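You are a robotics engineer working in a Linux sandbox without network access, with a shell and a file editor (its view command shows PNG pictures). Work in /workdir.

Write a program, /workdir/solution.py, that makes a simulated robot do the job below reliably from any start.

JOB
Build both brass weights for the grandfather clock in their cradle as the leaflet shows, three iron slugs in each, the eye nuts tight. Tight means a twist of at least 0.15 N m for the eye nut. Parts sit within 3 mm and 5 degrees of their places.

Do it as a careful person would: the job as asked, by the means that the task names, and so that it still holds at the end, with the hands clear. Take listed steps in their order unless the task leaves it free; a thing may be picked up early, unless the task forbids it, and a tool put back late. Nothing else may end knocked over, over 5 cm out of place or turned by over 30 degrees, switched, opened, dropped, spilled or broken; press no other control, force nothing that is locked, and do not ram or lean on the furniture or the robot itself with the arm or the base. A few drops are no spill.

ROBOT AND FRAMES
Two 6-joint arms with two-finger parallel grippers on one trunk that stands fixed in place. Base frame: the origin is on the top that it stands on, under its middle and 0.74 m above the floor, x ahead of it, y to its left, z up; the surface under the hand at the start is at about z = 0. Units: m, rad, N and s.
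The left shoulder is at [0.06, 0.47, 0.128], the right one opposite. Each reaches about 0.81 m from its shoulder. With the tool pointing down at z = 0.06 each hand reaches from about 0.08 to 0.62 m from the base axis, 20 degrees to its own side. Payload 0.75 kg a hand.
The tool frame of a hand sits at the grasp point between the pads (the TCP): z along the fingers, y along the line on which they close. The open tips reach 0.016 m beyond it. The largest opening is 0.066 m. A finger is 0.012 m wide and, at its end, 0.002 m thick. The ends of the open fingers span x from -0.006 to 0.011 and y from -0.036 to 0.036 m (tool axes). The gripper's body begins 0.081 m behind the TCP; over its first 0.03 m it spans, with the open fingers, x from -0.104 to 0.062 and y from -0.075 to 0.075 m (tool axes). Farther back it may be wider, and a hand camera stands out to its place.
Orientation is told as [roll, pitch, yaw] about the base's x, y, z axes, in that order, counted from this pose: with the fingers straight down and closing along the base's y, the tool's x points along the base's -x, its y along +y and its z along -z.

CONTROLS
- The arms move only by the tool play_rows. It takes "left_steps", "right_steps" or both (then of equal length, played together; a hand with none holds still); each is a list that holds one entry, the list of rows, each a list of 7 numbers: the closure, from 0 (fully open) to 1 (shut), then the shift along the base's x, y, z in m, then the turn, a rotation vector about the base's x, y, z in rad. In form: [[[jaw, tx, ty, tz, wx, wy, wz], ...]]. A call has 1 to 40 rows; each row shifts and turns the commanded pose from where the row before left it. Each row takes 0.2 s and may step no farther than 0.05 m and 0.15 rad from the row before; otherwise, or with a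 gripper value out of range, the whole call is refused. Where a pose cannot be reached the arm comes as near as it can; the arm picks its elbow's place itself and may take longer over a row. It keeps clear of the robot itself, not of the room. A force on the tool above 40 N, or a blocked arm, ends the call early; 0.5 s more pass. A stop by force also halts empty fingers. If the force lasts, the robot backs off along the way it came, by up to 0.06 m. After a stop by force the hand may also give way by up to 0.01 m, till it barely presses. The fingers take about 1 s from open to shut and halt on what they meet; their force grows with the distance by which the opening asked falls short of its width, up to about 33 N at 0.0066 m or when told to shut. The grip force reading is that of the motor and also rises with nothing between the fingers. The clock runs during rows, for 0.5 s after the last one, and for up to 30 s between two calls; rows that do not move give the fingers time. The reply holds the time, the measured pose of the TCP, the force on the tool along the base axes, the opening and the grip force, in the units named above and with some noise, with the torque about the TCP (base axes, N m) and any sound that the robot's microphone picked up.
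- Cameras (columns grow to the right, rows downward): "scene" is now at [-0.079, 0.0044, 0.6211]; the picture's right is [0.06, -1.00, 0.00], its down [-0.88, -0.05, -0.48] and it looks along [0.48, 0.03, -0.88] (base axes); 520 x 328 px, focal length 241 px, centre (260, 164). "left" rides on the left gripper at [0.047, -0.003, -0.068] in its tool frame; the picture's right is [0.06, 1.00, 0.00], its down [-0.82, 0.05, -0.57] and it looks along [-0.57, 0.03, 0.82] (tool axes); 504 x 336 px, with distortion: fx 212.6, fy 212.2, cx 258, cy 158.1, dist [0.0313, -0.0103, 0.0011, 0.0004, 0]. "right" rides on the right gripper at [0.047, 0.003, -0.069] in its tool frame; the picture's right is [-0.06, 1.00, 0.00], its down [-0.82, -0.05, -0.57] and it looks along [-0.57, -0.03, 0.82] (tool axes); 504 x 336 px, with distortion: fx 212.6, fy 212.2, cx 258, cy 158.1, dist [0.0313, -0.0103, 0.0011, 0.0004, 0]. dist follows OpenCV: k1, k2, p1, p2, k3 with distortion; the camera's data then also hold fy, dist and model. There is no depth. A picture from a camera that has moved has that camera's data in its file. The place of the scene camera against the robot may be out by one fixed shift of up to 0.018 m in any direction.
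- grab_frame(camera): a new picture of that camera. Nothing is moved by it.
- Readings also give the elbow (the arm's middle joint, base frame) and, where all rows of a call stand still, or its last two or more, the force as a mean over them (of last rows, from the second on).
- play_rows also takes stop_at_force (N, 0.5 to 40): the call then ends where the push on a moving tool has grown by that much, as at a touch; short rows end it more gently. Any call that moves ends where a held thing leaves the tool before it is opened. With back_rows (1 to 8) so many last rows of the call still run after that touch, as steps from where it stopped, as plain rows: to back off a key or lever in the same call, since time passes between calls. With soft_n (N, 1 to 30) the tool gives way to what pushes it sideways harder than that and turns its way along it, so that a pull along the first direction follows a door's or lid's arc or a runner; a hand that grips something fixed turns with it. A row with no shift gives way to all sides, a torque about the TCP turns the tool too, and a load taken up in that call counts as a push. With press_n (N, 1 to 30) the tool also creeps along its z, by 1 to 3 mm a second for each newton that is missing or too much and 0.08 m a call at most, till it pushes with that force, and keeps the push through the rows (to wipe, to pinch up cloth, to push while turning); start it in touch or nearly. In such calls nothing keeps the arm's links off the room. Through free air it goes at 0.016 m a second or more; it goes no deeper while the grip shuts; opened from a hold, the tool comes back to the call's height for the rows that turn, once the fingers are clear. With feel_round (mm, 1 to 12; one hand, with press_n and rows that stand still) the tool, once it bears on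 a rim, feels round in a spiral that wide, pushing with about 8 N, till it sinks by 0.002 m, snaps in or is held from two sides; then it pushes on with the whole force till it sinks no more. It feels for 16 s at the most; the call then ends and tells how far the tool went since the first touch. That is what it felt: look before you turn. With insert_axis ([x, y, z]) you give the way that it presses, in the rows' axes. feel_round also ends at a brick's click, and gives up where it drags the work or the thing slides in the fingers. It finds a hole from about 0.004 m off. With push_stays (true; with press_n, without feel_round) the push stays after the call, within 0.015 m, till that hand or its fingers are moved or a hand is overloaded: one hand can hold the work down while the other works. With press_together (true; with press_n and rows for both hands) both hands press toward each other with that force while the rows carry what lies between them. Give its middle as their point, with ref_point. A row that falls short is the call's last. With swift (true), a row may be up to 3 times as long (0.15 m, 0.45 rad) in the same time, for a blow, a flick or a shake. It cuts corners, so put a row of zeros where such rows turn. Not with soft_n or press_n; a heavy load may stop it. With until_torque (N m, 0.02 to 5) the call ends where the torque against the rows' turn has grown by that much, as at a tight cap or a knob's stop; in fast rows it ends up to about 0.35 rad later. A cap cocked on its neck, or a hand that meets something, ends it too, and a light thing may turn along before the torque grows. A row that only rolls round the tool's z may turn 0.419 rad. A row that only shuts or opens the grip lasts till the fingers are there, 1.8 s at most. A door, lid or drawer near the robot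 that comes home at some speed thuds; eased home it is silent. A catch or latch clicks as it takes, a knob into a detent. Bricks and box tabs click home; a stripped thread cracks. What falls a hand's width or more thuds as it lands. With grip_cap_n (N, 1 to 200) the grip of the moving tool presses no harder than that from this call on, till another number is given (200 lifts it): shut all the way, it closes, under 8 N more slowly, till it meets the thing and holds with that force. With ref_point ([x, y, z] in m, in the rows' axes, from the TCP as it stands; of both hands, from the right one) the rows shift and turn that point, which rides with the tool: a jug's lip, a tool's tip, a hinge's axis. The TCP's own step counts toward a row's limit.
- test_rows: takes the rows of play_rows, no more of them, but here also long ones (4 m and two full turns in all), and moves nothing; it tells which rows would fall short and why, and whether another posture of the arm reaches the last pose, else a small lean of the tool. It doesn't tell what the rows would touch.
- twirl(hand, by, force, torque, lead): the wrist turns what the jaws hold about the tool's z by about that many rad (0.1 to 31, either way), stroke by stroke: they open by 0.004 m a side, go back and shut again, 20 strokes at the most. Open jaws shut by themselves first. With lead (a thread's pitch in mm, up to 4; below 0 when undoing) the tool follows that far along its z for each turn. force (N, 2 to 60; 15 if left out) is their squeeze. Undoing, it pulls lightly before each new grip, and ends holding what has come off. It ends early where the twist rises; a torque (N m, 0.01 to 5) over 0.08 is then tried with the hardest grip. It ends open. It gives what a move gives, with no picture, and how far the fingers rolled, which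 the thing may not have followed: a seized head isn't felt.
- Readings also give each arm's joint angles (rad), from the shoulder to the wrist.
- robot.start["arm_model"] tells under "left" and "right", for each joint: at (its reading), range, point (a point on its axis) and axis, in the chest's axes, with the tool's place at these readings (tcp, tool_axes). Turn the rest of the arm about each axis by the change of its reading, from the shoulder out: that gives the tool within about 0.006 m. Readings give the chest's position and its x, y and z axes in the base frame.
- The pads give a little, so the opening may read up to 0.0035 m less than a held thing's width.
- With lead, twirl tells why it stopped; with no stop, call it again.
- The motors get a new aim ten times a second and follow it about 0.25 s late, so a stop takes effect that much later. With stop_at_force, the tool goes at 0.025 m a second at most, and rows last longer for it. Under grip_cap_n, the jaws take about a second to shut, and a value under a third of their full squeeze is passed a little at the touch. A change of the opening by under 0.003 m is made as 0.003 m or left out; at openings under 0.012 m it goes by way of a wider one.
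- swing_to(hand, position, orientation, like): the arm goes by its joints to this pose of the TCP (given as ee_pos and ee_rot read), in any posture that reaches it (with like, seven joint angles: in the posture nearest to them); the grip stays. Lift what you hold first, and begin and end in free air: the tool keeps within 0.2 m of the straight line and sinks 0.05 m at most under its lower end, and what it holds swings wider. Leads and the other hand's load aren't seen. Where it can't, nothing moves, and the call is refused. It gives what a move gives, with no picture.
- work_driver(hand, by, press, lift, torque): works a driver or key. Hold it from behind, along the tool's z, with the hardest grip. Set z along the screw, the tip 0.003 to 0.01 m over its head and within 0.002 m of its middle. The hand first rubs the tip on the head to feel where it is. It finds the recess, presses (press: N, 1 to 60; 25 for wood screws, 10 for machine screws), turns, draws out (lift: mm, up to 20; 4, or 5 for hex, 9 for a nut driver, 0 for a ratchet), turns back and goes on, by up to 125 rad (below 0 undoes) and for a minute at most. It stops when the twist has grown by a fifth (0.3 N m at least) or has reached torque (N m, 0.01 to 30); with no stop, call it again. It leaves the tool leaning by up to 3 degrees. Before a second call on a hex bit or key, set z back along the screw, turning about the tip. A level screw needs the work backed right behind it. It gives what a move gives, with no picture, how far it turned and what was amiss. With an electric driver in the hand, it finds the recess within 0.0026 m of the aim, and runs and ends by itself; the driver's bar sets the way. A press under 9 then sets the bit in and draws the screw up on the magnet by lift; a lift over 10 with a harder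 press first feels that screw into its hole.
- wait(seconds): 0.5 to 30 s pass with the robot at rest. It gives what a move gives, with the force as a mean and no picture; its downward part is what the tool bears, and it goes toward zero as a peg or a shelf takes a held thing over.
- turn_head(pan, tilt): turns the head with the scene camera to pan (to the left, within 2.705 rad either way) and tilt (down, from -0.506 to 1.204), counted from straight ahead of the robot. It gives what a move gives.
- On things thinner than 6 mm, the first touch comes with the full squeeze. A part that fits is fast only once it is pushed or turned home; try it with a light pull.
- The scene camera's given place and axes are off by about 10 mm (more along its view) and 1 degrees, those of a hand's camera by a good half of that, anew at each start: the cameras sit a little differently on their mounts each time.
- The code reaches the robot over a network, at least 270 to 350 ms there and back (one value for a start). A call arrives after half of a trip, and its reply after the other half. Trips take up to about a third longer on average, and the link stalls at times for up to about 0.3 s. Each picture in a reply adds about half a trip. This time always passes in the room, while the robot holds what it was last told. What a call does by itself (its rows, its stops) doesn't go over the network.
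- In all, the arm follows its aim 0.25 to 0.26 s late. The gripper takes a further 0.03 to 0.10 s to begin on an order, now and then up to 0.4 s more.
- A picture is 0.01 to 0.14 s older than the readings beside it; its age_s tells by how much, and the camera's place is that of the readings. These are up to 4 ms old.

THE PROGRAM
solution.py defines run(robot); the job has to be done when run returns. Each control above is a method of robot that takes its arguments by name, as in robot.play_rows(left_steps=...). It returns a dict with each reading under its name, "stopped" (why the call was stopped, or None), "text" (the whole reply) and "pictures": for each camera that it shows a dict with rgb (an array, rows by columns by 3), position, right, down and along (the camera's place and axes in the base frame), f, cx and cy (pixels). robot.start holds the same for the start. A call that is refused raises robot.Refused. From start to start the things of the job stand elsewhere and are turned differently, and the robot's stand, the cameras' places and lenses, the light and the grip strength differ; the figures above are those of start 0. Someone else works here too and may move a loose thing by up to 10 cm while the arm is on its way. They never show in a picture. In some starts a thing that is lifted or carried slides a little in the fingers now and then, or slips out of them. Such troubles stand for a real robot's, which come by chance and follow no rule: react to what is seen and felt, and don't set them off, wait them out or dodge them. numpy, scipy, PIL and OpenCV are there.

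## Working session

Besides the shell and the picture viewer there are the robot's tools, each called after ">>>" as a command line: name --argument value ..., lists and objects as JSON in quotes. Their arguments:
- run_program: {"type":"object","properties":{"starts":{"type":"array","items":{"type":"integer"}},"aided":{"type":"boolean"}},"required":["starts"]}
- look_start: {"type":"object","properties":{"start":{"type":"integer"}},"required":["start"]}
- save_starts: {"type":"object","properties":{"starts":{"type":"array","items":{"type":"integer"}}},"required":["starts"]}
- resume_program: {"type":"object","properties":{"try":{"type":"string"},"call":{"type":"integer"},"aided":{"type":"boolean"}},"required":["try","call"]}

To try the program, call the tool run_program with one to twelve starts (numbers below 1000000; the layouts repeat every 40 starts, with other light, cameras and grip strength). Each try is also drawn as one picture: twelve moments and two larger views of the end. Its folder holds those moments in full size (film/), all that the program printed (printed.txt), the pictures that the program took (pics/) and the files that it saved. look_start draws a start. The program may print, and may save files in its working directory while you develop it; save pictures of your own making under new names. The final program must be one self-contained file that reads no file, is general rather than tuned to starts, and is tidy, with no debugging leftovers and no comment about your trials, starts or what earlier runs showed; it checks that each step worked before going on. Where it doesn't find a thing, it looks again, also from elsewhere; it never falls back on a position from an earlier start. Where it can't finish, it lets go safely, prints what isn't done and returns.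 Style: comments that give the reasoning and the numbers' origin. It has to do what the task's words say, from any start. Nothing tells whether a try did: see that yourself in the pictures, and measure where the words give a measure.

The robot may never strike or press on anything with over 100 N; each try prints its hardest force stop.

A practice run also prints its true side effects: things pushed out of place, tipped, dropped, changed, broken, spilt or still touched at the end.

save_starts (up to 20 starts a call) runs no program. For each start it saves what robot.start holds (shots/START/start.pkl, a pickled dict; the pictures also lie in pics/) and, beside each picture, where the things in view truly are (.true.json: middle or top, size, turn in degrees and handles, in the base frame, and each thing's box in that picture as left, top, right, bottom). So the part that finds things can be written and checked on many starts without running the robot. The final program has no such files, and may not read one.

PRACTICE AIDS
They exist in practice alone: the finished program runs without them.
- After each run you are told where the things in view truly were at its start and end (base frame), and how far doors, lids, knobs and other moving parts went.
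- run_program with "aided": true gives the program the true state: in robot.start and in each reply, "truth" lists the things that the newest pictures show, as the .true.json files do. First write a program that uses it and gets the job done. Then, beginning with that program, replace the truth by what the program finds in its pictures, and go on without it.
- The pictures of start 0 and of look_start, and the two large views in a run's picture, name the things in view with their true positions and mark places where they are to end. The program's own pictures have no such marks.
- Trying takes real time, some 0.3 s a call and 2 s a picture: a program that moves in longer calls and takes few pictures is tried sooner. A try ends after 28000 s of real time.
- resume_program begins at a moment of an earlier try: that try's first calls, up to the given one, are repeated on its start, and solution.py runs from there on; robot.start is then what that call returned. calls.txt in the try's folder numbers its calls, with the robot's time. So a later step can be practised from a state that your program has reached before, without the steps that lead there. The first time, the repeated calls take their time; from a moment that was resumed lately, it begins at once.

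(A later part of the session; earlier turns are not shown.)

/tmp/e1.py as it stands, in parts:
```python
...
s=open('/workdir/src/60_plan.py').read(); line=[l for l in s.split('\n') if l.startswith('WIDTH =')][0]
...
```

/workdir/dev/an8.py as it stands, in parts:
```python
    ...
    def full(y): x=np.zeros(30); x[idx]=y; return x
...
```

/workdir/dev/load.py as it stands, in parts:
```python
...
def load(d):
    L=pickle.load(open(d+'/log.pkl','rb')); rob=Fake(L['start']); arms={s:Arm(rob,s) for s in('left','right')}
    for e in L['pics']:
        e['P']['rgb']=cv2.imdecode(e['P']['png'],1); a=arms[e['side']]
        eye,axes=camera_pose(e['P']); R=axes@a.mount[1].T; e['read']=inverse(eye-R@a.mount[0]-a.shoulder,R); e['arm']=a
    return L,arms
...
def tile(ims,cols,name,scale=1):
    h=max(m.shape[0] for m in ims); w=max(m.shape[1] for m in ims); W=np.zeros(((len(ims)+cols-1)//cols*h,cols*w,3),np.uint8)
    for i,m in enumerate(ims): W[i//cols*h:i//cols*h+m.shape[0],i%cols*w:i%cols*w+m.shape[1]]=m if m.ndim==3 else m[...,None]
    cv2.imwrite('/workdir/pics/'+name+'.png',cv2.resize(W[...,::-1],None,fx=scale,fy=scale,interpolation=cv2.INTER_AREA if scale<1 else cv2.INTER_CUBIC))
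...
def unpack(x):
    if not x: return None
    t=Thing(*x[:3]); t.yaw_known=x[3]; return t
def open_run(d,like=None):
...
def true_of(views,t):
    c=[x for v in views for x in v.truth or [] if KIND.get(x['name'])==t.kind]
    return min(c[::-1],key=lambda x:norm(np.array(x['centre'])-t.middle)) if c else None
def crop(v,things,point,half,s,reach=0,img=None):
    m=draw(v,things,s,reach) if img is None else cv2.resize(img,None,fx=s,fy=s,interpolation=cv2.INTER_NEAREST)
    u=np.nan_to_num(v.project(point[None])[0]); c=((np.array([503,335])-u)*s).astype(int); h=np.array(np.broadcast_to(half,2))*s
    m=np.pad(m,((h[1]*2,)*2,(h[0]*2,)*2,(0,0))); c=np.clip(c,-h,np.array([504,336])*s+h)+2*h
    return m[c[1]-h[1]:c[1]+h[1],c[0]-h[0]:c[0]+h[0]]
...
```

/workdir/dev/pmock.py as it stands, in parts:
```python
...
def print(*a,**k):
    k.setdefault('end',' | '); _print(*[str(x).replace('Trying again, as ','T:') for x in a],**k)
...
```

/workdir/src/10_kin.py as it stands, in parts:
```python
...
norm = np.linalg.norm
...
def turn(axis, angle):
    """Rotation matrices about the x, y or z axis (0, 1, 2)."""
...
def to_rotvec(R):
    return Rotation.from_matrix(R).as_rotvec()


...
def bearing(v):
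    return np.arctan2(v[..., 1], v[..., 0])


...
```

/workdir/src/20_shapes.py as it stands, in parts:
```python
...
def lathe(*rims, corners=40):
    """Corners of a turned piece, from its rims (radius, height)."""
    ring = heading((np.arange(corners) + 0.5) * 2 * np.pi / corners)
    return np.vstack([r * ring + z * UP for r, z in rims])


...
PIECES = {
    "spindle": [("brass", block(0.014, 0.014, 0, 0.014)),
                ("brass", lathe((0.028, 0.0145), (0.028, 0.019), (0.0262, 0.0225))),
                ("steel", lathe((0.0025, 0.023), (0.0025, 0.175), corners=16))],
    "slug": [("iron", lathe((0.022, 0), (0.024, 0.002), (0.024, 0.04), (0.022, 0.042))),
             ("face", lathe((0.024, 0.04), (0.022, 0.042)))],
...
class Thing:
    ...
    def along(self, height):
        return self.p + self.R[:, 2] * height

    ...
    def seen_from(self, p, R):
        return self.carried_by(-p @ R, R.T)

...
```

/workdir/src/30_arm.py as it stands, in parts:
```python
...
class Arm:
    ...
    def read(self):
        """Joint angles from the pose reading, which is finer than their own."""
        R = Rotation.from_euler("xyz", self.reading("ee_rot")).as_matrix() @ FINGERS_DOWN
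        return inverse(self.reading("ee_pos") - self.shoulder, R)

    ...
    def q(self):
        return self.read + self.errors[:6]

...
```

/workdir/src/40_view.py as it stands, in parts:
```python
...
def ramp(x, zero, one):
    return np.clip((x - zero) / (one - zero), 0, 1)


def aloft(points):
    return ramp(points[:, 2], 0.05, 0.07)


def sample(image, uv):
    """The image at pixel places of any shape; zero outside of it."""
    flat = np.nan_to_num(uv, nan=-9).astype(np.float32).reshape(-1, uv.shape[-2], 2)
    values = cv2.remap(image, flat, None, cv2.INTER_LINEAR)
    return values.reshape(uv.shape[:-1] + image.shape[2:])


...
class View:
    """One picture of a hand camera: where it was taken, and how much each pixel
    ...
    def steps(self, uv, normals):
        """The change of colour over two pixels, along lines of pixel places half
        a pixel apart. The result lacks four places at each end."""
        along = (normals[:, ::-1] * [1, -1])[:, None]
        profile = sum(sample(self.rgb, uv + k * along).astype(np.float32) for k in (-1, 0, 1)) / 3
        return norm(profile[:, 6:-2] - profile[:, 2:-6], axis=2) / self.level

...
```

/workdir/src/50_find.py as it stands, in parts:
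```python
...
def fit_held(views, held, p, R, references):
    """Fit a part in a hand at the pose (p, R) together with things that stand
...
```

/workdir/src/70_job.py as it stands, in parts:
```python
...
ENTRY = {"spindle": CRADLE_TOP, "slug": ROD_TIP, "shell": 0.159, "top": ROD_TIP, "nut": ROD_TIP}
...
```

```bash
cd /workdir && cat dev/load.py; sed -n 1,192p src/20_shapes.py
```

```text
import sys,glob,pickle,time
for f in sorted(glob.glob('/workdir/src/*.py')): exec(compile(open(f).read(),f,'exec'))
np.set_printoptions(precision=4,suppress=True,linewidth=220)
class Fake:
    def __init__(s,start): s.start=start
    def swing_to(s,**kw): return s.start
def load(d):
    L=pickle.load(open(d+'/log.pkl','rb')); rob=Fake(L['start']); arms={s:Arm(rob,s) for s in('left','right')}
    for e in L['pics']:
        e['P']['rgb']=cv2.imdecode(e['P']['png'],1); a=arms[e['side']]
        eye,axes=camera_pose(e['P']); R=axes@a.mount[1].T; e['read']=inverse(eye-R@a.mount[0]-a.shoulder,R); e['arm']=a
    return L,arms
def truths(pics):
    T=[]
    for e in pics:
        for t in e['truth'] or []:
            if not any(o['name']==t['name'] and norm(np.array(o['centre'])-t['centre'])<0.005 for o in T): T.append(t)
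    return T
KIND={'weight spindle':'spindle','iron slug':'slug','brass shell':'shell','brass top':'top','eye nut':'nut'}
def tile(ims,cols,name,scale=1):
    h=max(m.shape[0] for m in ims); w=max(m.shape[1] for m in ims); W=np.zeros(((len(ims)+cols-1)//cols*h,cols*w,3),np.uint8)
    for i,m in enumerate(ims): W[i//cols*h:i//cols*h+m.shape[0],i%cols*w:i%cols*w+m.shape[1]]=m if m.ndim==3 else m[...,None]
    cv2.imwrite('/workdir/pics/'+name+'.png',cv2.resize(W[...,::-1],None,fx=scale,fy=scale,interpolation=cv2.INTER_AREA if scale<1 else cv2.INTER_CUBIC))
def views_of(L,arms,n=24):
    for s,a in arms.items(): a.lens=Lens([e['P'] for e in L['pics'][:n] if e['side']==s])
    return [View(e['arm'],e['P'],e['read']) for e in L['pics'][:n]]
def true_thing(t):
    k=KIND.get(t['name']) or {'parts board':'board','leaflet':'leaflet'}[t['name']]; c=np.array(t['centre']); y=rad(t['yaw'])
    if k in('board','leaflet'): return Thing(k,c*[1,1,0],turn(2,y+np.pi/2))
    R=turn(2,y)@turn(0,rad(t['tilt']))
    if k=='nut': R=R@turn(2,np.pi/2)
    th=Thing(k,c,R); th.p=c-R[:,2]*th.height/2
    if t['tilt']==0 and abs(th.p[2])<0.002: th.p[2]=0
    return th
def draw(v,things,s=1,reach=0):
    m=cv2.resize(v.rgb,None,fx=s,fy=s,interpolation=cv2.INTER_CUBIC)
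    for t in things:
        for mat,X,n in v.outline(t):
            uv=v.project(X)
            if reach: d,w=v.edges(mat,X,n,reach)
            for i,u in enumerate(uv):
                cv2.circle(m,tuple(np.int32(((u+.5)*s-.5)*16)),8,(255,0,255),-1,cv2.LINE_AA,4)
                if reach and w[i]>0.3: cv2.circle(m,tuple(np.int32(((u+n[i]*d[i]+.5)*s-.5)*16)),8,(0,255,255),-1,cv2.LINE_AA,4)
    return m[::-1,::-1].copy()
def classes(v):
    M=v.maps; m=np.zeros(v.rgb.shape)
    for k,c in (('table',(0,.45,0)),('brass',(1,1,0)),('wood',(.8,.2,0)),('iron',(.3,.4,1))): m+=M[k][...,None]*np.array(c)
    m[M['free']==0]=70
    return np.clip(m,0,255).astype(np.uint8)[::-1,::-1].copy()
def true_calibration(L,arms,V,rough=True):
    if rough: align_landmarks(V,list(arms.values()))
    T=[true_thing(t) for t in truths(L['pics'][:len(V)])]; T=[t for t in T if t.kind in('slug','shell','top') or t.kind=='spindle' and t.upright]
    P=[t.p.copy() for t in T]
    fit(V,T,(9,7,5,4),spread=np.array([.01,.01,0,0,0,0]),calibrate=True)
    for r in ((6,4),(3,),(2,2)):
        for t,p in zip(T,P): t.p=p.copy()
        fit(V,T,r,spread=np.array([.0002,.0002,0,0,0,0]),calibrate=True)
    return T
def unpack(x):
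    if not x: return None
    t=Thing(*x[:3]); t.yaw_known=x[3]; return t
def open_run(d,like=None):
    d=d if d.startswith('runs') else 'runs/'+d
    L=pickle.load(open(d+'/log.pkl','rb')); C=L['checks'][min(L['checks'])]; arms={}
    for side,c in zip(('left','right'),C['arms']):
        a=Arm.__new__(Arm); a.side=side; a.shoulder=np.array([.06,.47 if side=='left' else -.47,.128]); a.errors=c['errors']; a.mount=c['mount']; a.reply=c['reply']; a.held=None; a.jaw=0
        a.lens=Lens.__new__(Lens); a.lens.table=c['table']; a.lens.free=np.unpackbits(c['free'])[:336*504].reshape(336,504)>0; arms[side]=a
    arms['left'].other,arms['right'].other=arms['right'],arms['left']
    def view(n,screens=None):
        e=L['pics'][n]; P=dict(e['P']); P['rgb']=cv2.imdecode(P['png'],1); a=arms[e['side']]
        eye,axes=camera_pose(P); R=axes@a.mount[1].T; v=View(a,P,inverse(eye-R@a.mount[0]-a.shoulder,R)); v.number=n; v.truth=e['truth']
        if screens is not None: v.screens=screens
        return v
    L['view']=view; L['views']=lambda pv:[view(*x) for x in pv]; L['arms']=arms
    return L
def true_of(views,t):
    c=[x for v in views for x in v.truth or [] if KIND.get(x['name'])==t.kind]
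    return min(c[::-1],key=lambda x:norm(np.array(x['centre'])-t.middle)) if c else None
def crop(v,things,point,half,s,reach=0,img=None):
    m=draw(v,things,s,reach) if img is None else cv2.resize(img,None,fx=s,fy=s,interpolation=cv2.INTER_NEAREST)
    u=np.nan_to_num(v.project(point[None])[0]); c=((np.array([503,335])-u)*s).astype(int); h=np.array(np.broadcast_to(half,2))*s
    m=np.pad(m,((h[1]*2,)*2,(h[0]*2,)*2,(0,0))); c=np.clip(c,-h,np.array([504,336])*s+h)+2*h
    return m[c[1]-h[1]:c[1]+h[1],c[0]-h[0]:c[0]+h[0]]
def job_at(d,call):
    src=open('/workdir/dev/hooks.py').read(); exec(src[src.index('def restore'):src.index("@hook(Job, 'survey')")],globals())
    L=pickle.load(open('/workdir/runs/'+d+'/log.pkl','rb')); return restore(None,L['checks'][call])
def room_report(job,arm,q):
    c,r=arm.spheres(q,arm.in_tool()); s=job.scene
    for name,sol in [(t.kind,t.solids()) for t in s.things()]+[('mast',MAST),('bases',ARM_BASES),('table',[TABLE])]:
        g=gaps(c,r,sol)
        if g.min()<0.03: print('   ',name,round(g.min(),4),'sphere',g.argmin())
    print('    other',arm_gap(c,r,arm.other,arm.other.q).min().round(3),'own',own_gap(c,r).round(3),'range',range_left(q).round(2),q.round(2))


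# -------------------------------------------------------------------- shapes
# Sizes were measured in close pictures. A thing is made of convex pieces, each
# with its material and its corners; the origin is in the middle of its foot.
# A hole and a face are only marks to be seen from above.
def lathe(*rims, corners=40):
    """Corners of a turned piece, from its rims (radius, height)."""
    ring = heading((np.arange(corners) + 0.5) * 2 * np.pi / corners)
    return np.vstack([r * ring + z * UP for r, z in rims])


def block(width, length, low, high, y=0.0):
    return np.array([(i * width / 2, y + j * length / 2, z)
                     for i in (-1, 1) for j in (-1, 1) for z in (low, high)])


SOCKET_OFFSET = 0.06  # each socket from the cradle's middle, along its length
CRADLE_TOP = 0.024
RING_MIDDLE, RING_RADIUS, WIRE_RADIUS = 0.0275, 0.0114, 0.0022
EYE = lathe(*[(RING_RADIUS + WIRE_RADIUS * np.cos(a), WIRE_RADIUS * np.sin(a))
              for a in rad([-75, -38, 0, 38, 75])], corners=28) @ turn(1, np.pi / 2) + RING_MIDDLE * UP
PIECES = {
    "spindle": [("brass", block(0.014, 0.014, 0, 0.014)),
                ("brass", lathe((0.028, 0.0145), (0.028, 0.019), (0.0262, 0.0225))),
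                ("steel", lathe((0.0025, 0.023), (0.0025, 0.175), corners=16))],
    "slug": [("iron", lathe((0.022, 0), (0.024, 0.002), (0.024, 0.04), (0.022, 0.042))),
             ("face", lathe((0.024, 0.04), (0.022, 0.042)))],
    "shell": [("brass", lathe((0.0274, 0), (0.0274, 0.138)))],
    "top": [("brass", lathe((0.024, 0), (0.028, 0.0075), (0.028, 0.013), (0.012, 0.015)))],
    "nut": [("brass", lathe((0.0103, 0), (0.0103, 0.003), (0.007, 0.016))), ("brass", EYE)],
    "cradle": [("wood", block(0.083, 0.229, 0, CRADLE_TOP))]
    + [("hole", block(0.015, 0.015, CRADLE_TOP, CRADLE_TOP, y)) for y in (-SOCKET_OFFSET, SOCKET_OFFSET)],
    "board": [("wood", block(0.072, 0.170, 0, 0.018))],
    "leaflet": [("paper", block(0.193, 0.42, 0, 0.265))],
}
WEIGHT = {"spindle": 1.2, "slug": 5.7, "shell": 1.2, "top": 1.5, "nut": 0.4}  # N
WIDTH = {"spindle": 0.005, "slug": 0.048, "shell": 0.055, "top": 0.056, "nut": 0.02}  # where it is gripped
# The leaflet's steps: what goes on, and how high its foot ends above the table.
STEPS = [("spindle", 0.010), ("slug", 0.033), ("slug", 0.075), ("slug", 0.117),
         ("shell", 0.029), ("top", 0.161), ("nut", 0.176)]
LAST_STEP = {kind: step for step, (kind, _) in enumerate(STEPS)}
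ROD_TIP = 0.185
FULL_OPENING = 0.066
EMPTY = 0.001  # the most that shut fingers read with nothing between them
FINGERTIP = 0.016  # beyond the TCP
PAD_MIDDLE = 0.003  # beside the TCP, along the tool's x


def stack_pieces(steps):
    """What shows of a weight after so many steps. The boss is in its socket,
    the shell hides the slugs, and the eye may face any way."""
    eye = lathe((0.0145, 0.015), (0.0145, 0.048))
    pieces = [(material, (eye if corners is EYE else corners) + height * UP)
              for kind, height in STEPS[:steps] for material, corners in PIECES[kind]
              if material != "face" and (kind != "slug" or steps < 5)][1:]
    _, rod = pieces.pop(1)
    covered = max(corners[:, 2].max() for _, corners in pieces)
    return pieces + [("steel", np.maximum(rod, [-1, -1, covered]))] * int(covered < ROD_TIP)


PIECES |= {f"stack {steps}": stack_pieces(steps) for steps in range(1, len(STEPS) + 1)}


class Solid:
    """A box, or a cylinder along its own z, given by its half sizes."""

    def __init__(self, centre, half, R=np.eye(3), cylinder=False):
        self.centre, self.half = np.array(centre, float), np.array(half, float)
        self.R, self.cylinder = R, cylinder

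    def distance(self, points):
        local = np.abs((points - self.centre) @ self.R)
        if self.cylinder:
            local[..., 0] = np.hypot(local[..., 0], local[..., 1])
            local[..., 1] = 0
        over = local - self.half
        x, y, z = over[..., 0], over[..., 1], over[..., 2]
        outside = np.maximum(x, 0)**2 + np.maximum(y, 0)**2 + np.maximum(z, 0)**2
        return np.sqrt(outside) + np.minimum(np.maximum(np.maximum(x, y), z), 0)


def post(x, y, radius, height, R=np.eye(3)):
    return Solid(np.array([x, y, 0]) + R[:, 2] * height / 2, (radius, radius, height / 2), R, True)


TABLE = Solid((0, 0, -0.1), (2, 2, 0.1))
# The camera mast leans back from the origin to the head at (-0.08, 0, 0.62).
MAST = [post(0, 0, 0.055, 0.03), post(0, 0, 0.035, 0.72, turn(1, -0.128))]
# The robot stops short of its own arm bases, so those are drawn generously on their plates.
ARM_BASES = [post(0.06, y, r, h) for y in (-0.47, 0.47) for r, h in ((0.085, 0.17), (0.106, 0.014))]


class Thing:
    """Something on the table, with the place and the axes of its foot."""

    def __init__(self, kind, p, R=np.eye(3)):
        self.kind, self.p, self.R = kind, np.array(p, float), R
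        self.yaw_known = False  # of a nut's eye, or of a spindle's square boss, which its disc hides

    @property
    def upright(self):
        return self.R[2, 2] > 0.97

    @property
    def height(self):
        return max(corners[:, 2].max() for _, corners in PIECES[self.kind])

    @property
    def lowest(self):
        return min(corners[:, 2].min() for _, corners in self.pieces())

    @property
    def middle(self):
        return self.along(self.height / 2)

    def along(self, height):
        return self.p + self.R[:, 2] * height

    def pieces(self):
        return [(material, self.p + corners @ self.R.T) for material, corners in PIECES[self.kind]]

    def solids(self):
        solids = []
        for material, corners in PIECES[self.kind]:
            low, high = corners.min(0), corners.max(0)
            if material not in ("hole", "face"):
                solids.append(Solid(self.p + self.R @ (low + high) / 2, (high - low) / 2, self.R,
                                    cylinder=len(corners) > 8 and corners is not EYE))
        return solids

    def spheres(self):
        """Spheres (x, y, z, radius) that cover a part."""
        rows = []
        for solid in self.solids():
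            n = int(solid.half[2] / 0.0125) + 1
            for z in solid.half[2] * ((2 * np.arange(n) + 1) / n - 1):
                rows.append([*(solid.centre + self.R[:, 2] * z),
                             np.hypot(solid.half[1], solid.half[2] / n)])
        return np.array(rows)

    def carried_by(self, p, R):
        """A copy, taken from the frame with origin p and axes R into the world."""
        thing = Thing(self.kind, p + R @ self.p, R @ self.R)
        thing.yaw_known = self.yaw_known
        return thing

    def seen_from(self, p, R):
        return self.carried_by(-p @ R, R.T)

    def copy(self):
        return self.carried_by(np.zeros(3), np.eye(3))


def solids_of(things):
    return [solid for thing in things for solid in thing.solids()]


def top_of(things):
    return max([corners[:, 2].max() for thing in things for _, corners in thing.pieces()], default=0.0)


def hand_spheres(opening):
    """Spheres in the tool frame: the wedge-shaped fingers first, then the rail,
    the camera, the finger motor and the wrist."""
    rows = []
    for z in (0.013, 0.006, -0.003, -0.014, -0.028, -0.045, -0.065):
        r = min(0.003 + 0.18 * (0.016 - z), 0.0135)
        rows += [(PAD_MIDDLE + i * r, j * (opening / 2 + r), z, 1.15 * r)
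                 for i in (-1, 1) for j in (-1, 1)]
    rows += [(0, y, -0.092, 0.026) for y in (-0.054, -0.02, 0.02, 0.054)]
    rows += [(0.052, 0, -0.076, 0.013), (0.04, 0, -0.10, 0.02)]
    rows += [(x, y, -0.119, 0.024) for x in (-0.068, -0.091) for y in (-0.012, 0.012)]
    rows += [(0, 0, z, 0.037) for z in (-0.125, -0.16, -0.195)]
    return np.array(rows)


FINGER_SPHERES = 28
HAND_SPHERES = len(hand_spheres(0))


def gaps(centres, radii, solids):
    """Distance of each sphere from the nearest solid, exact up to 0.06 m."""
    best = np.full(centres.shape[:-1], 1.0)
    x, y, z = np.moveaxis(centres, -1, 0).copy()
    for solid in solids:
        box = np.abs(solid.R) @ solid.half + 0.06 + radii.max()
        near = ((np.abs(x - solid.centre[0]) < box[0]) & (np.abs(y - solid.centre[1]) < box[1])
                & (z - solid.centre[2] < box[2]))
        if near.any():
            best[near] = np.minimum(best[near], solid.distance(centres[near]))
    return best - radii
```

```bash
cd /workdir && export OMP_NUM_THREADS=1 && cat > /tmp/t1.py <<'E'
exec(open('dev/load.py').read())
ims=[]
for d,first in (('035_start119',113),('035_start129',108)):
    L=open_run(d); ev=L['events']
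    for i,e in enumerate(ev):
        if e[0]=='before' and e[1][0][0]==first:
            m=next(x for x in ev[i:] if x[0]=='measure'); V=L['views'](m[1]); b=unpack(e[2]); p,R=e[3]; refs=[unpack(x) for x in e[4]]
            sh,t,_=fit_held(V,b.seen_from(p,R),p,R,refs)
            print(d,'before',b.p,np.degrees(to_rotvec(b.R@turn(2,-bearing(b.R[:,0])))),'after',t.p,t.R[:,2],sh, 'toolz',R[:,2],R[:,1], [ (v.eye-t.middle).round(2) for v in V])
            ims+=[crop(v,[t],t.middle,(50,38) if k<2 else (100,76),6 if k<2 else 3,2) for k,v in enumerate(V)]
tile(ims,3,'dbg')
E
python /tmp/t1.py
```

```text
035_start119 before [ 0.3867 -0.0131  0.2069] [-0.1541 -0.2321 -0.    ] after [ 0.3827 -0.0165  0.2106] [0.1262 0.1196 0.9848] 0.7268156484372137 toolz [ 0.3484  0.4123 -0.8418] [-0.7687  0.6397 -0.0048] [array([-0.15,  0.18,  0.07]), array([0.03, 0.19, 0.06]), array([-0.05, -0.05,  0.04])]
035_start129 before [ 0.3397 -0.0075  0.208 ] [-0.0248 -0.0649  0.    ] after [ 0.3371 -0.0098  0.2116] [0.1201 0.1085 0.9868] 0.6451383164499297 toolz [ 0.2661  0.4553 -0.8497] [-0.8644  0.5029 -0.0012] [array([-0.16,  0.15,  0.07]), array([0.01, 0.19, 0.05]), array([-0.04, -0.07,  0.05])]
```

View /workdir/pics/dbg.png

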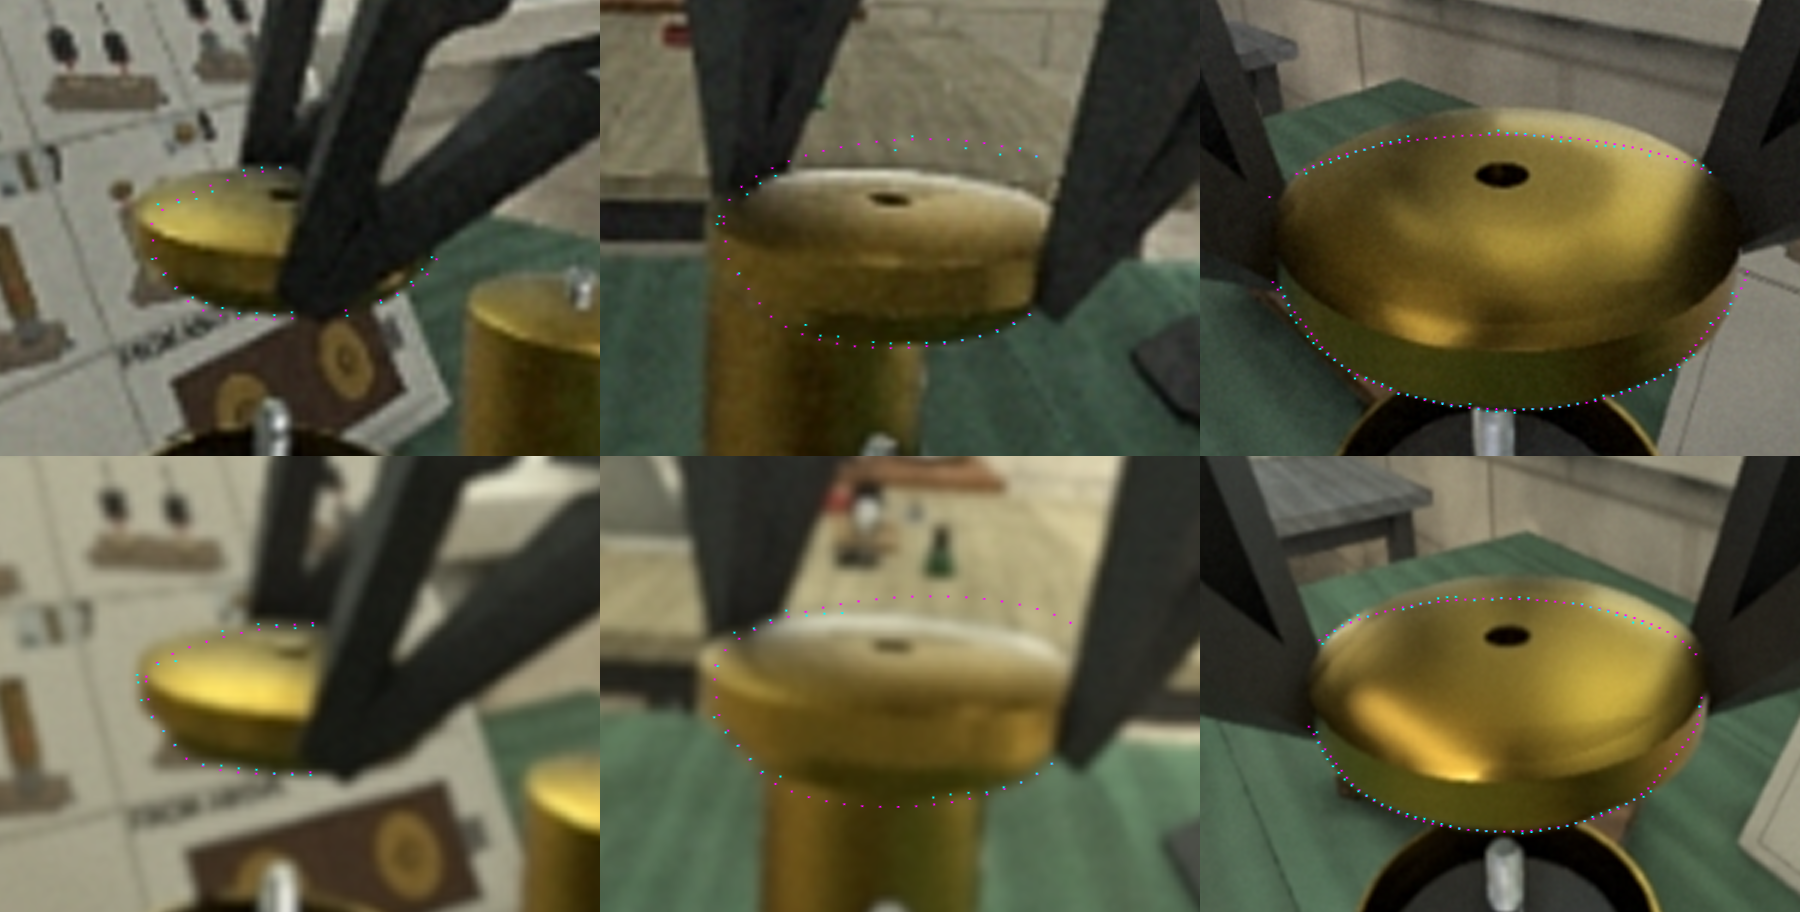

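```bash
cd /workdir && cat src/40_view.py
```

```text
# ------------------------------------------------------------------ pictures
def ramp(x, zero, one):
    return np.clip((x - zero) / (one - zero), 0, 1)


def aloft(points):
    return ramp(points[:, 2], 0.05, 0.07)


def sample(image, uv):
    """The image at pixel places of any shape; zero outside of it."""
    flat = np.nan_to_num(uv, nan=-9).astype(np.float32).reshape(-1, uv.shape[-2], 2)
    values = cv2.remap(image, flat, None, cv2.INTER_LINEAR)
    return values.reshape(uv.shape[:-1] + image.shape[2:])


def colours(rgb):
    """Log ratios of green to red and to blue, which shadows leave unchanged,
    and the green itself."""
    red, green, blue = cv2.split(cv2.GaussianBlur(rgb.astype(np.float32), (0, 0), 0.8) + 4)
    return np.log(green / red), np.log(green / blue), green


class Lens:
    """What stays the same in one hand camera's pictures, learnt from a few of
    them: the green table's colour, and the pixels that the open fingers hide."""

    def __init__(self, pictures):
        planes = [colours(picture["rgb"]) for picture in pictures]
        greens = [(a > 0.08) & (a + b > 0.3) & (b < 0.6) & (g > 35) for a, b, g in planes]
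        self.table = [np.median(np.concatenate([plane[i][m][::7] for plane, m in zip(planes, greens)]))
                      for i in range(3)]
        shown = sum(cv2.blur(np.hypot(a - self.table[0], b - self.table[1]), (5, 5)) < 0.06
                    for a, b, _ in planes)
        fingers = ndimage.binary_opening(np.pad(shown < 1, 5, "edge"), iterations=2)
        self.free = ~ndimage.binary_dilation(fingers, iterations=5)[5:-5, 5:-5]


class View:
    """One picture of a hand camera: where it was taken, and how much each pixel
    looks like each material."""

    def __init__(self, arm, picture, read):
        self.arm, self.read = arm, read
        self.screens = np.zeros((0, 4))  # spheres that may hide what is behind them
        self.focal = np.array([picture["f"], picture.get("fy", picture["f"])])
        self.centre = np.array([picture["cx"], picture["cy"]])
        self.distortion = np.array(picture.get("dist", np.zeros(5)), float)
        self.rgb, self.eye, self.axes = picture["rgb"], *arm.camera(read)
        a, b, green = colours(self.rgb)
        a, b = a - arm.lens.table[0], b - arm.lens.table[1]
        # Against the table at (0, 0), grey lies at (-0.2, -0.2), wood at
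        # (-0.5, 0.1) and brass, even where it mirrors the table, above b = 0.5.
        table = ramp(a, -0.14, -0.06) * ramp(b, -0.16, -0.08) * ramp(b, 0.3, 0.18)
        seen = (table > 0.9) & arm.lens.free
        self.level = np.median(green[seen]) if seen.mean() > 0.03 else arm.lens.table[2]
        light = green / self.level
        brass = ramp(b + 0.4 * a, 0.1, 0.3)
        # A slug's flank takes on the table's green, but at half the light of
        # the shadow beside it.
        dark = ramp(light, 0.54, 0.4)
        grey = ramp(a + b, -0.12, -0.26) * ramp(light, 1.35, 1.05)
        looks = {"table": table * (1 - dark), "brass": brass, "hole": dark, "face": grey, "free": 1.0,
                 "wood": ramp(a, -0.34, -0.42) * (1 - brass) * ramp(light, 0.25, 0.4),
                 "iron": np.maximum(grey, dark * ramp(b, 0.25, 0.12)) * ramp(a, -0.38, -0.28)}
        self.maps = {name: (255 * value * arm.lens.free).astype(np.uint8) for name, value in looks.items()}

    def looks(self, material, uv):
        return sample(self.maps[material], uv) / np.float32(255)

    def project(self, points):
        local = (points - self.eye) @ self.axes
        x, y = (local[..., i] / np.maximum(local[..., 2], 1e-6) for i in (0, 1))
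        r2 = x * x + y * y
        r2 = np.where(r2 < 2.8, r2, np.nan)  # beyond the picture's corners
        k1, k2, p1, p2, k3 = self.distortion
        radial = 1 + r2 * (k1 + r2 * (k2 + r2 * k3))
        return self.centre + self.focal * np.stack(
            [x * radial + 2 * p1 * x * y + p2 * (r2 + 2 * x * x),
             y * radial + 2 * p2 * x * y + p1 * (r2 + 2 * y * y)], -1)

    def rays(self, uv):
        """Directions in the camera's own axes."""
        flat = cv2.undistortPoints(((uv - self.centre) / self.focal).reshape(-1, 1, 2),
                                   np.eye(3), self.distortion)[:, 0]
        return unit(np.c_[flat, np.ones(len(flat))])

    def shows(self, point, reach=0.75):
        return norm(point - self.eye) < reach and self.looks("free", self.project(point[None]))[0] > 0.5

    def unscreened(self, points):
        sight, centres = points - self.eye, self.screens[:, :3] - self.eye
        share = np.clip(sight @ centres.T / (sight**2).sum(1, keepdims=True), 0, 1)
        return (norm(share[..., None] * sight[:, None] - centres, axis=-1) > self.screens[:, 3]).all(1)

    def sensitivity(self):
        """How the camera shifts and turns with each of the arm's errors (6 x 17)."""
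        eye, axes = self.arm.camera(self.read)
        poses = [self.arm.camera(self.read, self.arm.errors + 1e-5 * row)
                 for row in np.eye(len(ERROR_SPREAD))]
        return np.array([np.r_[e - eye, to_rotvec(R @ axes.T)] for e, R in poses]).T / 1e-5

    def outline(self, thing):
        """For each material of a thing: points on its outline in this view,
        three pixels apart, and the outward normals there in the picture."""
        hulls = []
        for material, corners in thing.pieces():
            local = (corners - self.eye) @ self.axes
            hidden = material == "face" and unit(self.eye - corners[0]) @ thing.R[:, 2] < 0.25
            if local[:, 2].min() > 0.01 and not hidden:
                flat = self.focal * local[:, :2] / local[:, 2:]
                loop = cv2.convexHull(flat.astype(np.float32), returnPoints=False)[:, 0]
                loop = np.r_[loop, loop[0]]
                side = np.diff(flat[loop], axis=0)
                hulls.append((material, corners[loop], flat[loop[:-1]], side,
                              unit(side[:, ::-1] * [1, -1])))
        outlines = []
        for hull in hulls:
            material, corners, flat, side, normals = hull
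            length = np.r_[0, np.cumsum(norm(side, axis=1))]
            place = np.interp(np.arange(0.5, length[-1], max(3, length[-1] / 150)),
                              length, np.arange(len(length)))
            i, share = place.astype(int), (place % 1)[:, None]
            keep = np.ones(len(i), bool)
            for other in hulls:
                if other is not hull and other[0] == material:
                    offsets = (flat[i] + share * side[i])[:, None] - other[2]
                    keep &= (offsets * other[4]).sum(-1).max(1) > 1.5
            points = corners[i] + share * (corners[i + 1] - corners[i])
            keep &= (self.looks("free", self.project(points)) > 0.99) & self.unscreened(points)
            if keep.any():
                outlines.append((material, points[keep], normals[i][keep]))
        return outlines

    def pixels(self, length, points):
        """How long something at these points appears in the picture."""
        return length * self.focal[0] / ((points - self.eye) @ self.axes[:, 2])

    def steps(self, uv, normals):
        """The change of colour over two pixels, along lines of pixel places half
        a pixel apart. The result lacks four places at each end."""
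        along = (normals[:, ::-1] * [1, -1])[:, None]
        profile = sum(sample(self.rgb, uv + k * along).astype(np.float32) for k in (-1, 0, 1)) / 3
        return norm(profile[:, 6:-2] - profile[:, 2:-6], axis=2) / self.level

    def edges(self, material, points, normals, reach):
        """Search along each normal for the step from this material to another.
        Gives how far out it lies in pixels, and its strength from 0 to 1."""
        out = np.arange(-reach - 2, reach + 2.1, 0.5)
        uv = self.project(points)[:, None] + normals[:, None] * out[:, None]
        step = self.steps(uv, normals)
        if material == "steel":  # the rod only mirrors the room, but its two edges come as a pair
            across = self.pixels(WIDTH["spindle"], points)[:, None] * normals
            step, fitting = np.sqrt(step * self.steps(uv - across[:, None], normals)), 1.0
        else:  # high things stand against a room of all colours, so any step may be their edge
            alike = self.looks(material, uv)
            fitting = np.maximum(ramp(np.maximum(alike[:, :-8], alike[:, 2:-6]) - alike[:, 8:], 0.1, 0.5),
                                 0.4 * aloft(points)[:, None])
        free = self.looks("free", uv)
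        fitting = fitting * free[:, :-8] * free[:, 8:]
        rows = np.arange(len(uv))
        nearness = 1 - 0.3 * (out[4:-4] / reach)**2
        best = np.clip((np.sqrt(step) * fitting * nearness).argmax(1), 1, step.shape[1] - 2)
        for _ in range(2):
            best = np.clip(best + np.argmax([step[rows, best + k] for k in (-1, 0, 1)], 0) - 1,
                           1, step.shape[1] - 2)
        before, peak, after = (step[rows, best + k] for k in (-1, 0, 1))
        shift = np.clip((after - before) / (2 * (2 * peak - before - after) + 1e-6), -1, 1)
        strength = ramp(peak, 0.06, 0.2) * fitting[rows, best] * (peak >= np.maximum(before, after))
        return out[4:-4][best] + 0.5 * shift, strength
```

```bash
cd /workdir && cat dev/ev_held.py | head -40; ls runs | tail -32 | tr '\n' ' '; grep -h "   measure" runs/03[235]_*/diag.txt | awk '{k=$4; for(i=1;i<=NF;i++) if($i=="tilt"){split($(i+1),a,"/"); d=a[1]-a[2]; if(d<0)d=-d; n[k]++; if(d>2)b[k]++; if(d>4)c[k]++}} END{for(k in n) print k,n[k],b[k],c[k]}'
```

```text
exec(open('dev/load.py').read())
for d in sys.argv[1:]:
    L=open_run(d); E=L['events']
    for i,e in enumerate(E):
        if e[0]=='before':
            m=[x for x in E[i+1:] if x[0]=='measure'][0]; V=L['views'](m[1]); t0=time.time(); before=unpack(e[2]); p,R=e[3]; refs=[unpack(x) for x in e[4]]
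            sh,t,rf=fit_held(V,before.seen_from(p,R),p,R,refs); x=true_of(V,t); old=unpack(m[2])
            s='%s %s %d sh %.2f err %s old %s tilt %.1f old %.1f true %s refs %s'%(d[-2:],t.kind,m[1][0][0],sh,(1000*(t.middle-x['centre'])).round(1),(1000*(old.middle-x['centre'])).round(1),np.degrees(np.arccos(min(1,t.R[2,2]))),np.degrees(np.arccos(min(1,old.R[2,2]))),x['tilt'],[(1000*(a.along(a.height)-b.along(a.height)))[:2].round(1).tolist() for a,b in zip(rf,refs)]) if x else '%s %.2f'%(t.kind,sh)
            if not refs and t.kind=='spindle' and x:
                y=boss_yaw(V[:-1],t); s+=' BOSS %.1f'%np.degrees(wrap(bearing((t.R@turn(2,y))[:,0])-rad(x['yaw']),np.pi/2))
            print(s,'%.1fs'%(time.time()-t0))
028_start81 029_start81 029_start83 029_start87 029_start90 030_start81 031_start87 032_start47 032_start48 032_start51 032_start53 032_start57 032_start73 032_start76 032_start82 033_start116 033_start45 033_start67 033_start72 033_start79 033_start88 033_start89 033_start93 034_start79 035_start107 035_start119 035_start128 035_start129 035_start59 035_start60 035_start74 035_start77 spindle 106 7 3
nut 38 5 
shell 38  
slug 123 2 
top 43 10 6
```

```bash
cd /workdir && export OMP_NUM_THREADS=1 && cat > dev/ev_held2.py <<'E'
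# ev_held2.py kinds [patch.py] : refit held parts of logged runs; errors against truth
exec(open('dev/load.py').read())
kinds=sys.argv[1].split(',')
for f in sys.argv[2:]: exec(open(f).read())
rows=[]
for d in sorted(glob.glob('runs/03[235]_*')):
    try: L=open_run(d)
    except Exception: continue
    E=L['events']
    for i,e in enumerate(E):
        if e[0]=='before' and e[2][0] in kinds:
            m=[x for x in E[i+1:] if x[0]=='measure']
            if not m: continue
            m=m[0]; V=L['views'](m[1]); before=unpack(e[2]); p,R=e[3]; refs=[unpack(x) for x in e[4]]
            sh,t,rf=fit_held(V,before.seen_from(p,R),p,R,refs); x=true_of(V,t)
            if not x: continue
            tilt=np.degrees(np.arccos(min(1,t.R[2,2]))); rel=np.full(2,np.nan)
            if len(rf)>1:
                rod=[s for q in L['pics'][m[1][0][0]-6:m[1][-1][0]+1] for s in q['truth'] or [] if s['name']=='weight spindle' and norm(np.array(s['centre'][:2])-rf[-1].p[:2])<0.025 and abs(s['centre'][2]-0.097)<0.003]
                if rod: rel=1000*((t.middle-rf[-1].along(ENTRY[t.kind]))[:2]-(np.array(x['centre'])-rod[-1]['centre'])[:2])
            rows.append((t.kind,d[5:],m[1][0][0],sh,tilt-x['tilt'],norm(rel),x['tilt']))
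for k in kinds:
    r=[x for x in rows if x[0]==k]; a=np.array([x[3:] for x in r])
    print(k,len(r),'share %.2f min %.2f'%(a[:,0].mean(),a[:,0].min()),'tilt err 50/90/max',np.percentile(abs(a[:,1]),[50,90,100]).round(1),'rel xy',np.nanpercentile(a[:,2],[50,90,100]).round(1))
    print('   bad:',['%s/%d sh%.2f t%.0f(%d) r%.1f'%(*x[1:5],x[6],x[5]) for x in r if abs(x[4])>2.6 or x[5]>2.2])
E
cat > /tmp/p1.py <<'E'
PIECES['top']=PIECES['top']+[("hole",lathe((0.0031,0.015),corners=16))]
E
(python dev/ev_held2.py top > /tmp/a.txt 2>&1 & python dev/ev_held2.py top /tmp/p1.py > /tmp/b.txt 2>&1; wait); tail -n 4 /tmp/a.txt /tmp/b.txt
```

```text
==> /tmp/a.txt <==
top 43 share 0.80 min 0.59 tilt err 50/90/max [1.  8.7 9.4] rel xy [1.2 2.9 5.1]
   bad: ['032_start57/108 sh0.86 t3(0) r1.2', '032_start57/119 sh0.78 t9(0) r1.5', '033_start45/114 sh0.71 t9(1) r4.3', '033_start93/116 sh0.89 t1(0) r2.4', '035_start119/113 sh0.73 t9(1) r3.6', '035_start119/116 sh0.77 t-9(10) r5.1', '035_start119/119 sh0.72 t-8(9) r3.4', '035_start129/108 sh0.65 t9(0) r2.9', '035_start129/111 sh0.67 t-3(5) r2.9']

==> /tmp/b.txt <==
top 43 share 0.80 min 0.65 tilt err 50/90/max [0.9 7.  8.8] rel xy [1.2 2.6 3.6]
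   bad: ['032_start82/105 sh0.73 t6(0) r1.1', '033_start116/126 sh0.74 t7(1) r2.2', '033_start45/114 sh0.68 t9(1) r3.5', '033_start93/116 sh0.92 t1(0) r2.6', '035_start119/113 sh0.71 t8(1) r2.9', '035_start119/116 sh0.74 t-8(10) r3.5', '035_start119/119 sh0.73 t-8(9) r3.6', '035_start129/111 sh0.70 t-3(5) r2.5', '035_start129/114 sh0.65 t-3(5) r2.4']
```

```bash
cd /workdir && export OMP_NUM_THREADS=1 && cat > /tmp/pv.py <<'E'
import inspect,textwrap
_src=open('src/40_view.py').read(); _e=textwrap.dedent(_src[_src.index('    def edges'):])
def patch_edges(*pairs):
    global _e
    for a,b in pairs:
        assert a in _e,a; _e=_e.replace(a,b)
    g=globals(); exec(_e,g); View.edges=g['edges']
E
cat > /tmp/p2.py <<'E'
patch_edges(('0.4 * aloft','0.75 * aloft'))
E
cat > /tmp/p3.py <<'E'
def crisp(self,uv,normals):
    along=(normals[:,::-1]*[1,-1])[:,None]; n=normals[:,None]
    f=lambda o:sum(sample(self.rgb,uv[:,4:-4]+o*n+k*along).astype(np.float32) for k in (-1,0,1))/3
    a,b,c,d=f(-3),f(-1),f(1),f(3)
    return norm(c-b,axis=2)/(norm(b-a,axis=2)+norm(d-c,axis=2)+1)
View.crisp=crisp
patch_edges(("    free = self.looks","    if material=='brass': fitting=fitting*np.maximum(ramp(self.crisp(uv,normals),0.5,1.0),1-aloft(points)[:,None])\n    free = self.looks"))
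E
cat > /tmp/p4.py <<'E'
PIECES['top']=PIECES['top']+[("rim",lathe((0.028,0.013)))]
_i=View.__init__
def _n(s,*a): _i(s,*a); s.maps['rim']=s.maps['free']*0
View.__init__=_n
E
r(){ o=$1; shift; python dev/ev_held2.py top /tmp/pv.py "$@" > /tmp/$o.txt 2>&1; }
(r a /tmp/p2.py & r b /tmp/p3.py; wait; r c /tmp/p4.py & r d /tmp/p1.py /tmp/p2.py /tmp/p3.py; wait); tail -n 3 /tmp/[abcd].txt
```

```text
==> /tmp/a.txt <==
top 43 share 0.85 min 0.64 tilt err 50/90/max [0.9 2.5 8.9] rel xy [1.1 2.2 5.5]
   bad: ['032_start51/108 sh0.64 t5(0) r1.8', '032_start57/108 sh0.89 t3(0) r1.0', '035_start107/107 sh0.84 t0(0) r2.4', '035_start119/116 sh0.81 t-9(10) r5.5', '035_start119/119 sh0.80 t-7(9) r4.5', '035_start129/111 sh0.79 t-2(5) r2.5']

==> /tmp/b.txt <==
top 43 share 0.78 min 0.55 tilt err 50/90/max [1.  2.4 9.4] rel xy [1.1 2.1 5.6]
   bad: ['032_start57/108 sh0.88 t3(0) r1.1', '033_start93/116 sh0.91 t1(0) r2.2', '035_start119/113 sh0.65 t9(1) r4.4', '035_start119/116 sh0.74 t-9(10) r5.6', '035_start129/111 sh0.58 t-2(5) r2.9']

==> /tmp/c.txt <==
top 43 share 0.75 min 0.55 tilt err 50/90/max [0.8 1.7 9.3] rel xy [1.3 2.7 5.5]
   bad: ['032_start73/122 sh0.76 t2(1) r2.8', '032_start82/111 sh0.74 t2(0) r2.7', '033_start93/116 sh0.89 t0(0) r2.6', '035_start107/107 sh0.72 t2(0) r3.3', '035_start119/116 sh0.67 t-9(10) r5.5', '035_start128/113 sh0.78 t2(0) r2.8']

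==> /tmp/d.txt <==
top 43 share 0.84 min 0.71 tilt err 50/90/max [0.7 1.6 2.7] rel xy [0.9 1.9 2.6]
   bad: ['032_start76/108 sh0.86 t3(3) r0.3', '035_start107/107 sh0.81 t1(0) r2.6', '035_start129/111 sh0.76 t-2(5) r2.3']
```

```bash
cd /workdir && export OMP_NUM_THREADS=1 && cat > /tmp/p5.py <<'E'
patch_edges(("""        fitting = np.maximum(ramp(np.maximum(alike[:, :-8], alike[:, 2:-6]) - alike[:, 8:], 0.1, 0.5),
                             0.4 * aloft(points)[:, None])
""","""        fitting = ramp(np.maximum(alike[:, :-8], alike[:, 2:-6]) - alike[:, 8:], 0.1, 0.5)
        if (high := aloft(points)[:, None]).any():
            beside = sum(self.steps(uv + k * normals[:, None], normals) for k in (-2, 2))
            crisp = ramp(step / (beside + 0.015), 0.5, 1.0)
            fitting = (1 - high) * fitting + high * crisp * np.maximum(fitting, ANY)
"""))
ANY=0.75
E
r(){ o=$1; k=$2; shift; shift; timeout 560 python dev/ev_held2.py $k /tmp/pv.py "$@" > /tmp/$o.txt 2>&1; }
(r a nut,shell,spindle & r b top,nut,shell,spindle /tmp/p1.py /tmp/p5.py; wait); cut -c1-600 /tmp/[ab].txt
```

```text
numpy/lib/_nanfunctions_impl.py:1406: RuntimeWarning: All-NaN slice encountered
  return _nanquantile_unchecked(
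nut 38 share 0.89 min 0.74 tilt err 50/90/max [0.9 2.6 3. ] rel xy [1.2 1.7 2.5]
   bad: ['033_start116/141 sh0.79 t3(0) r0.6', '033_start93/133 sh0.88 t3(0) r1.4', '035_start119/141 sh0.90 t3(0) r1.7', '035_start129/121 sh0.78 t3(2) r1.7', '035_start74/126 sh0.90 t0(4) r2.5']
shell 38 share 0.85 min 0.68 tilt err 50/90/max [0.3 0.6 1.8] rel xy [1.3 2.2 3.3]
   bad: ['033_start79/94 sh0.87 t1(0) r2.5', '035_start128/96 sh0.85 t0(1) r3.3', '035_start129/95 sh0.84 t1(4) r2.9', '035_start74/91 sh0.79 t-0(1) r2.5']
spindle 106 share 0.92 min 0.79 tilt err 50/90/max [0.4 1.2 8.6] rel xy [nan nan nan]
   bad: ['032_start48/75 sh0.83 t3(1) rnan', '032_start48/80 sh0.85 t4(0) rnan', '032_start51/31 sh0.83 t-5(32) rnan', '032_start73/48 sh0.79 t-5(31) rnan', '035_start74/38 sh0.86 t9(1) rnan']
```

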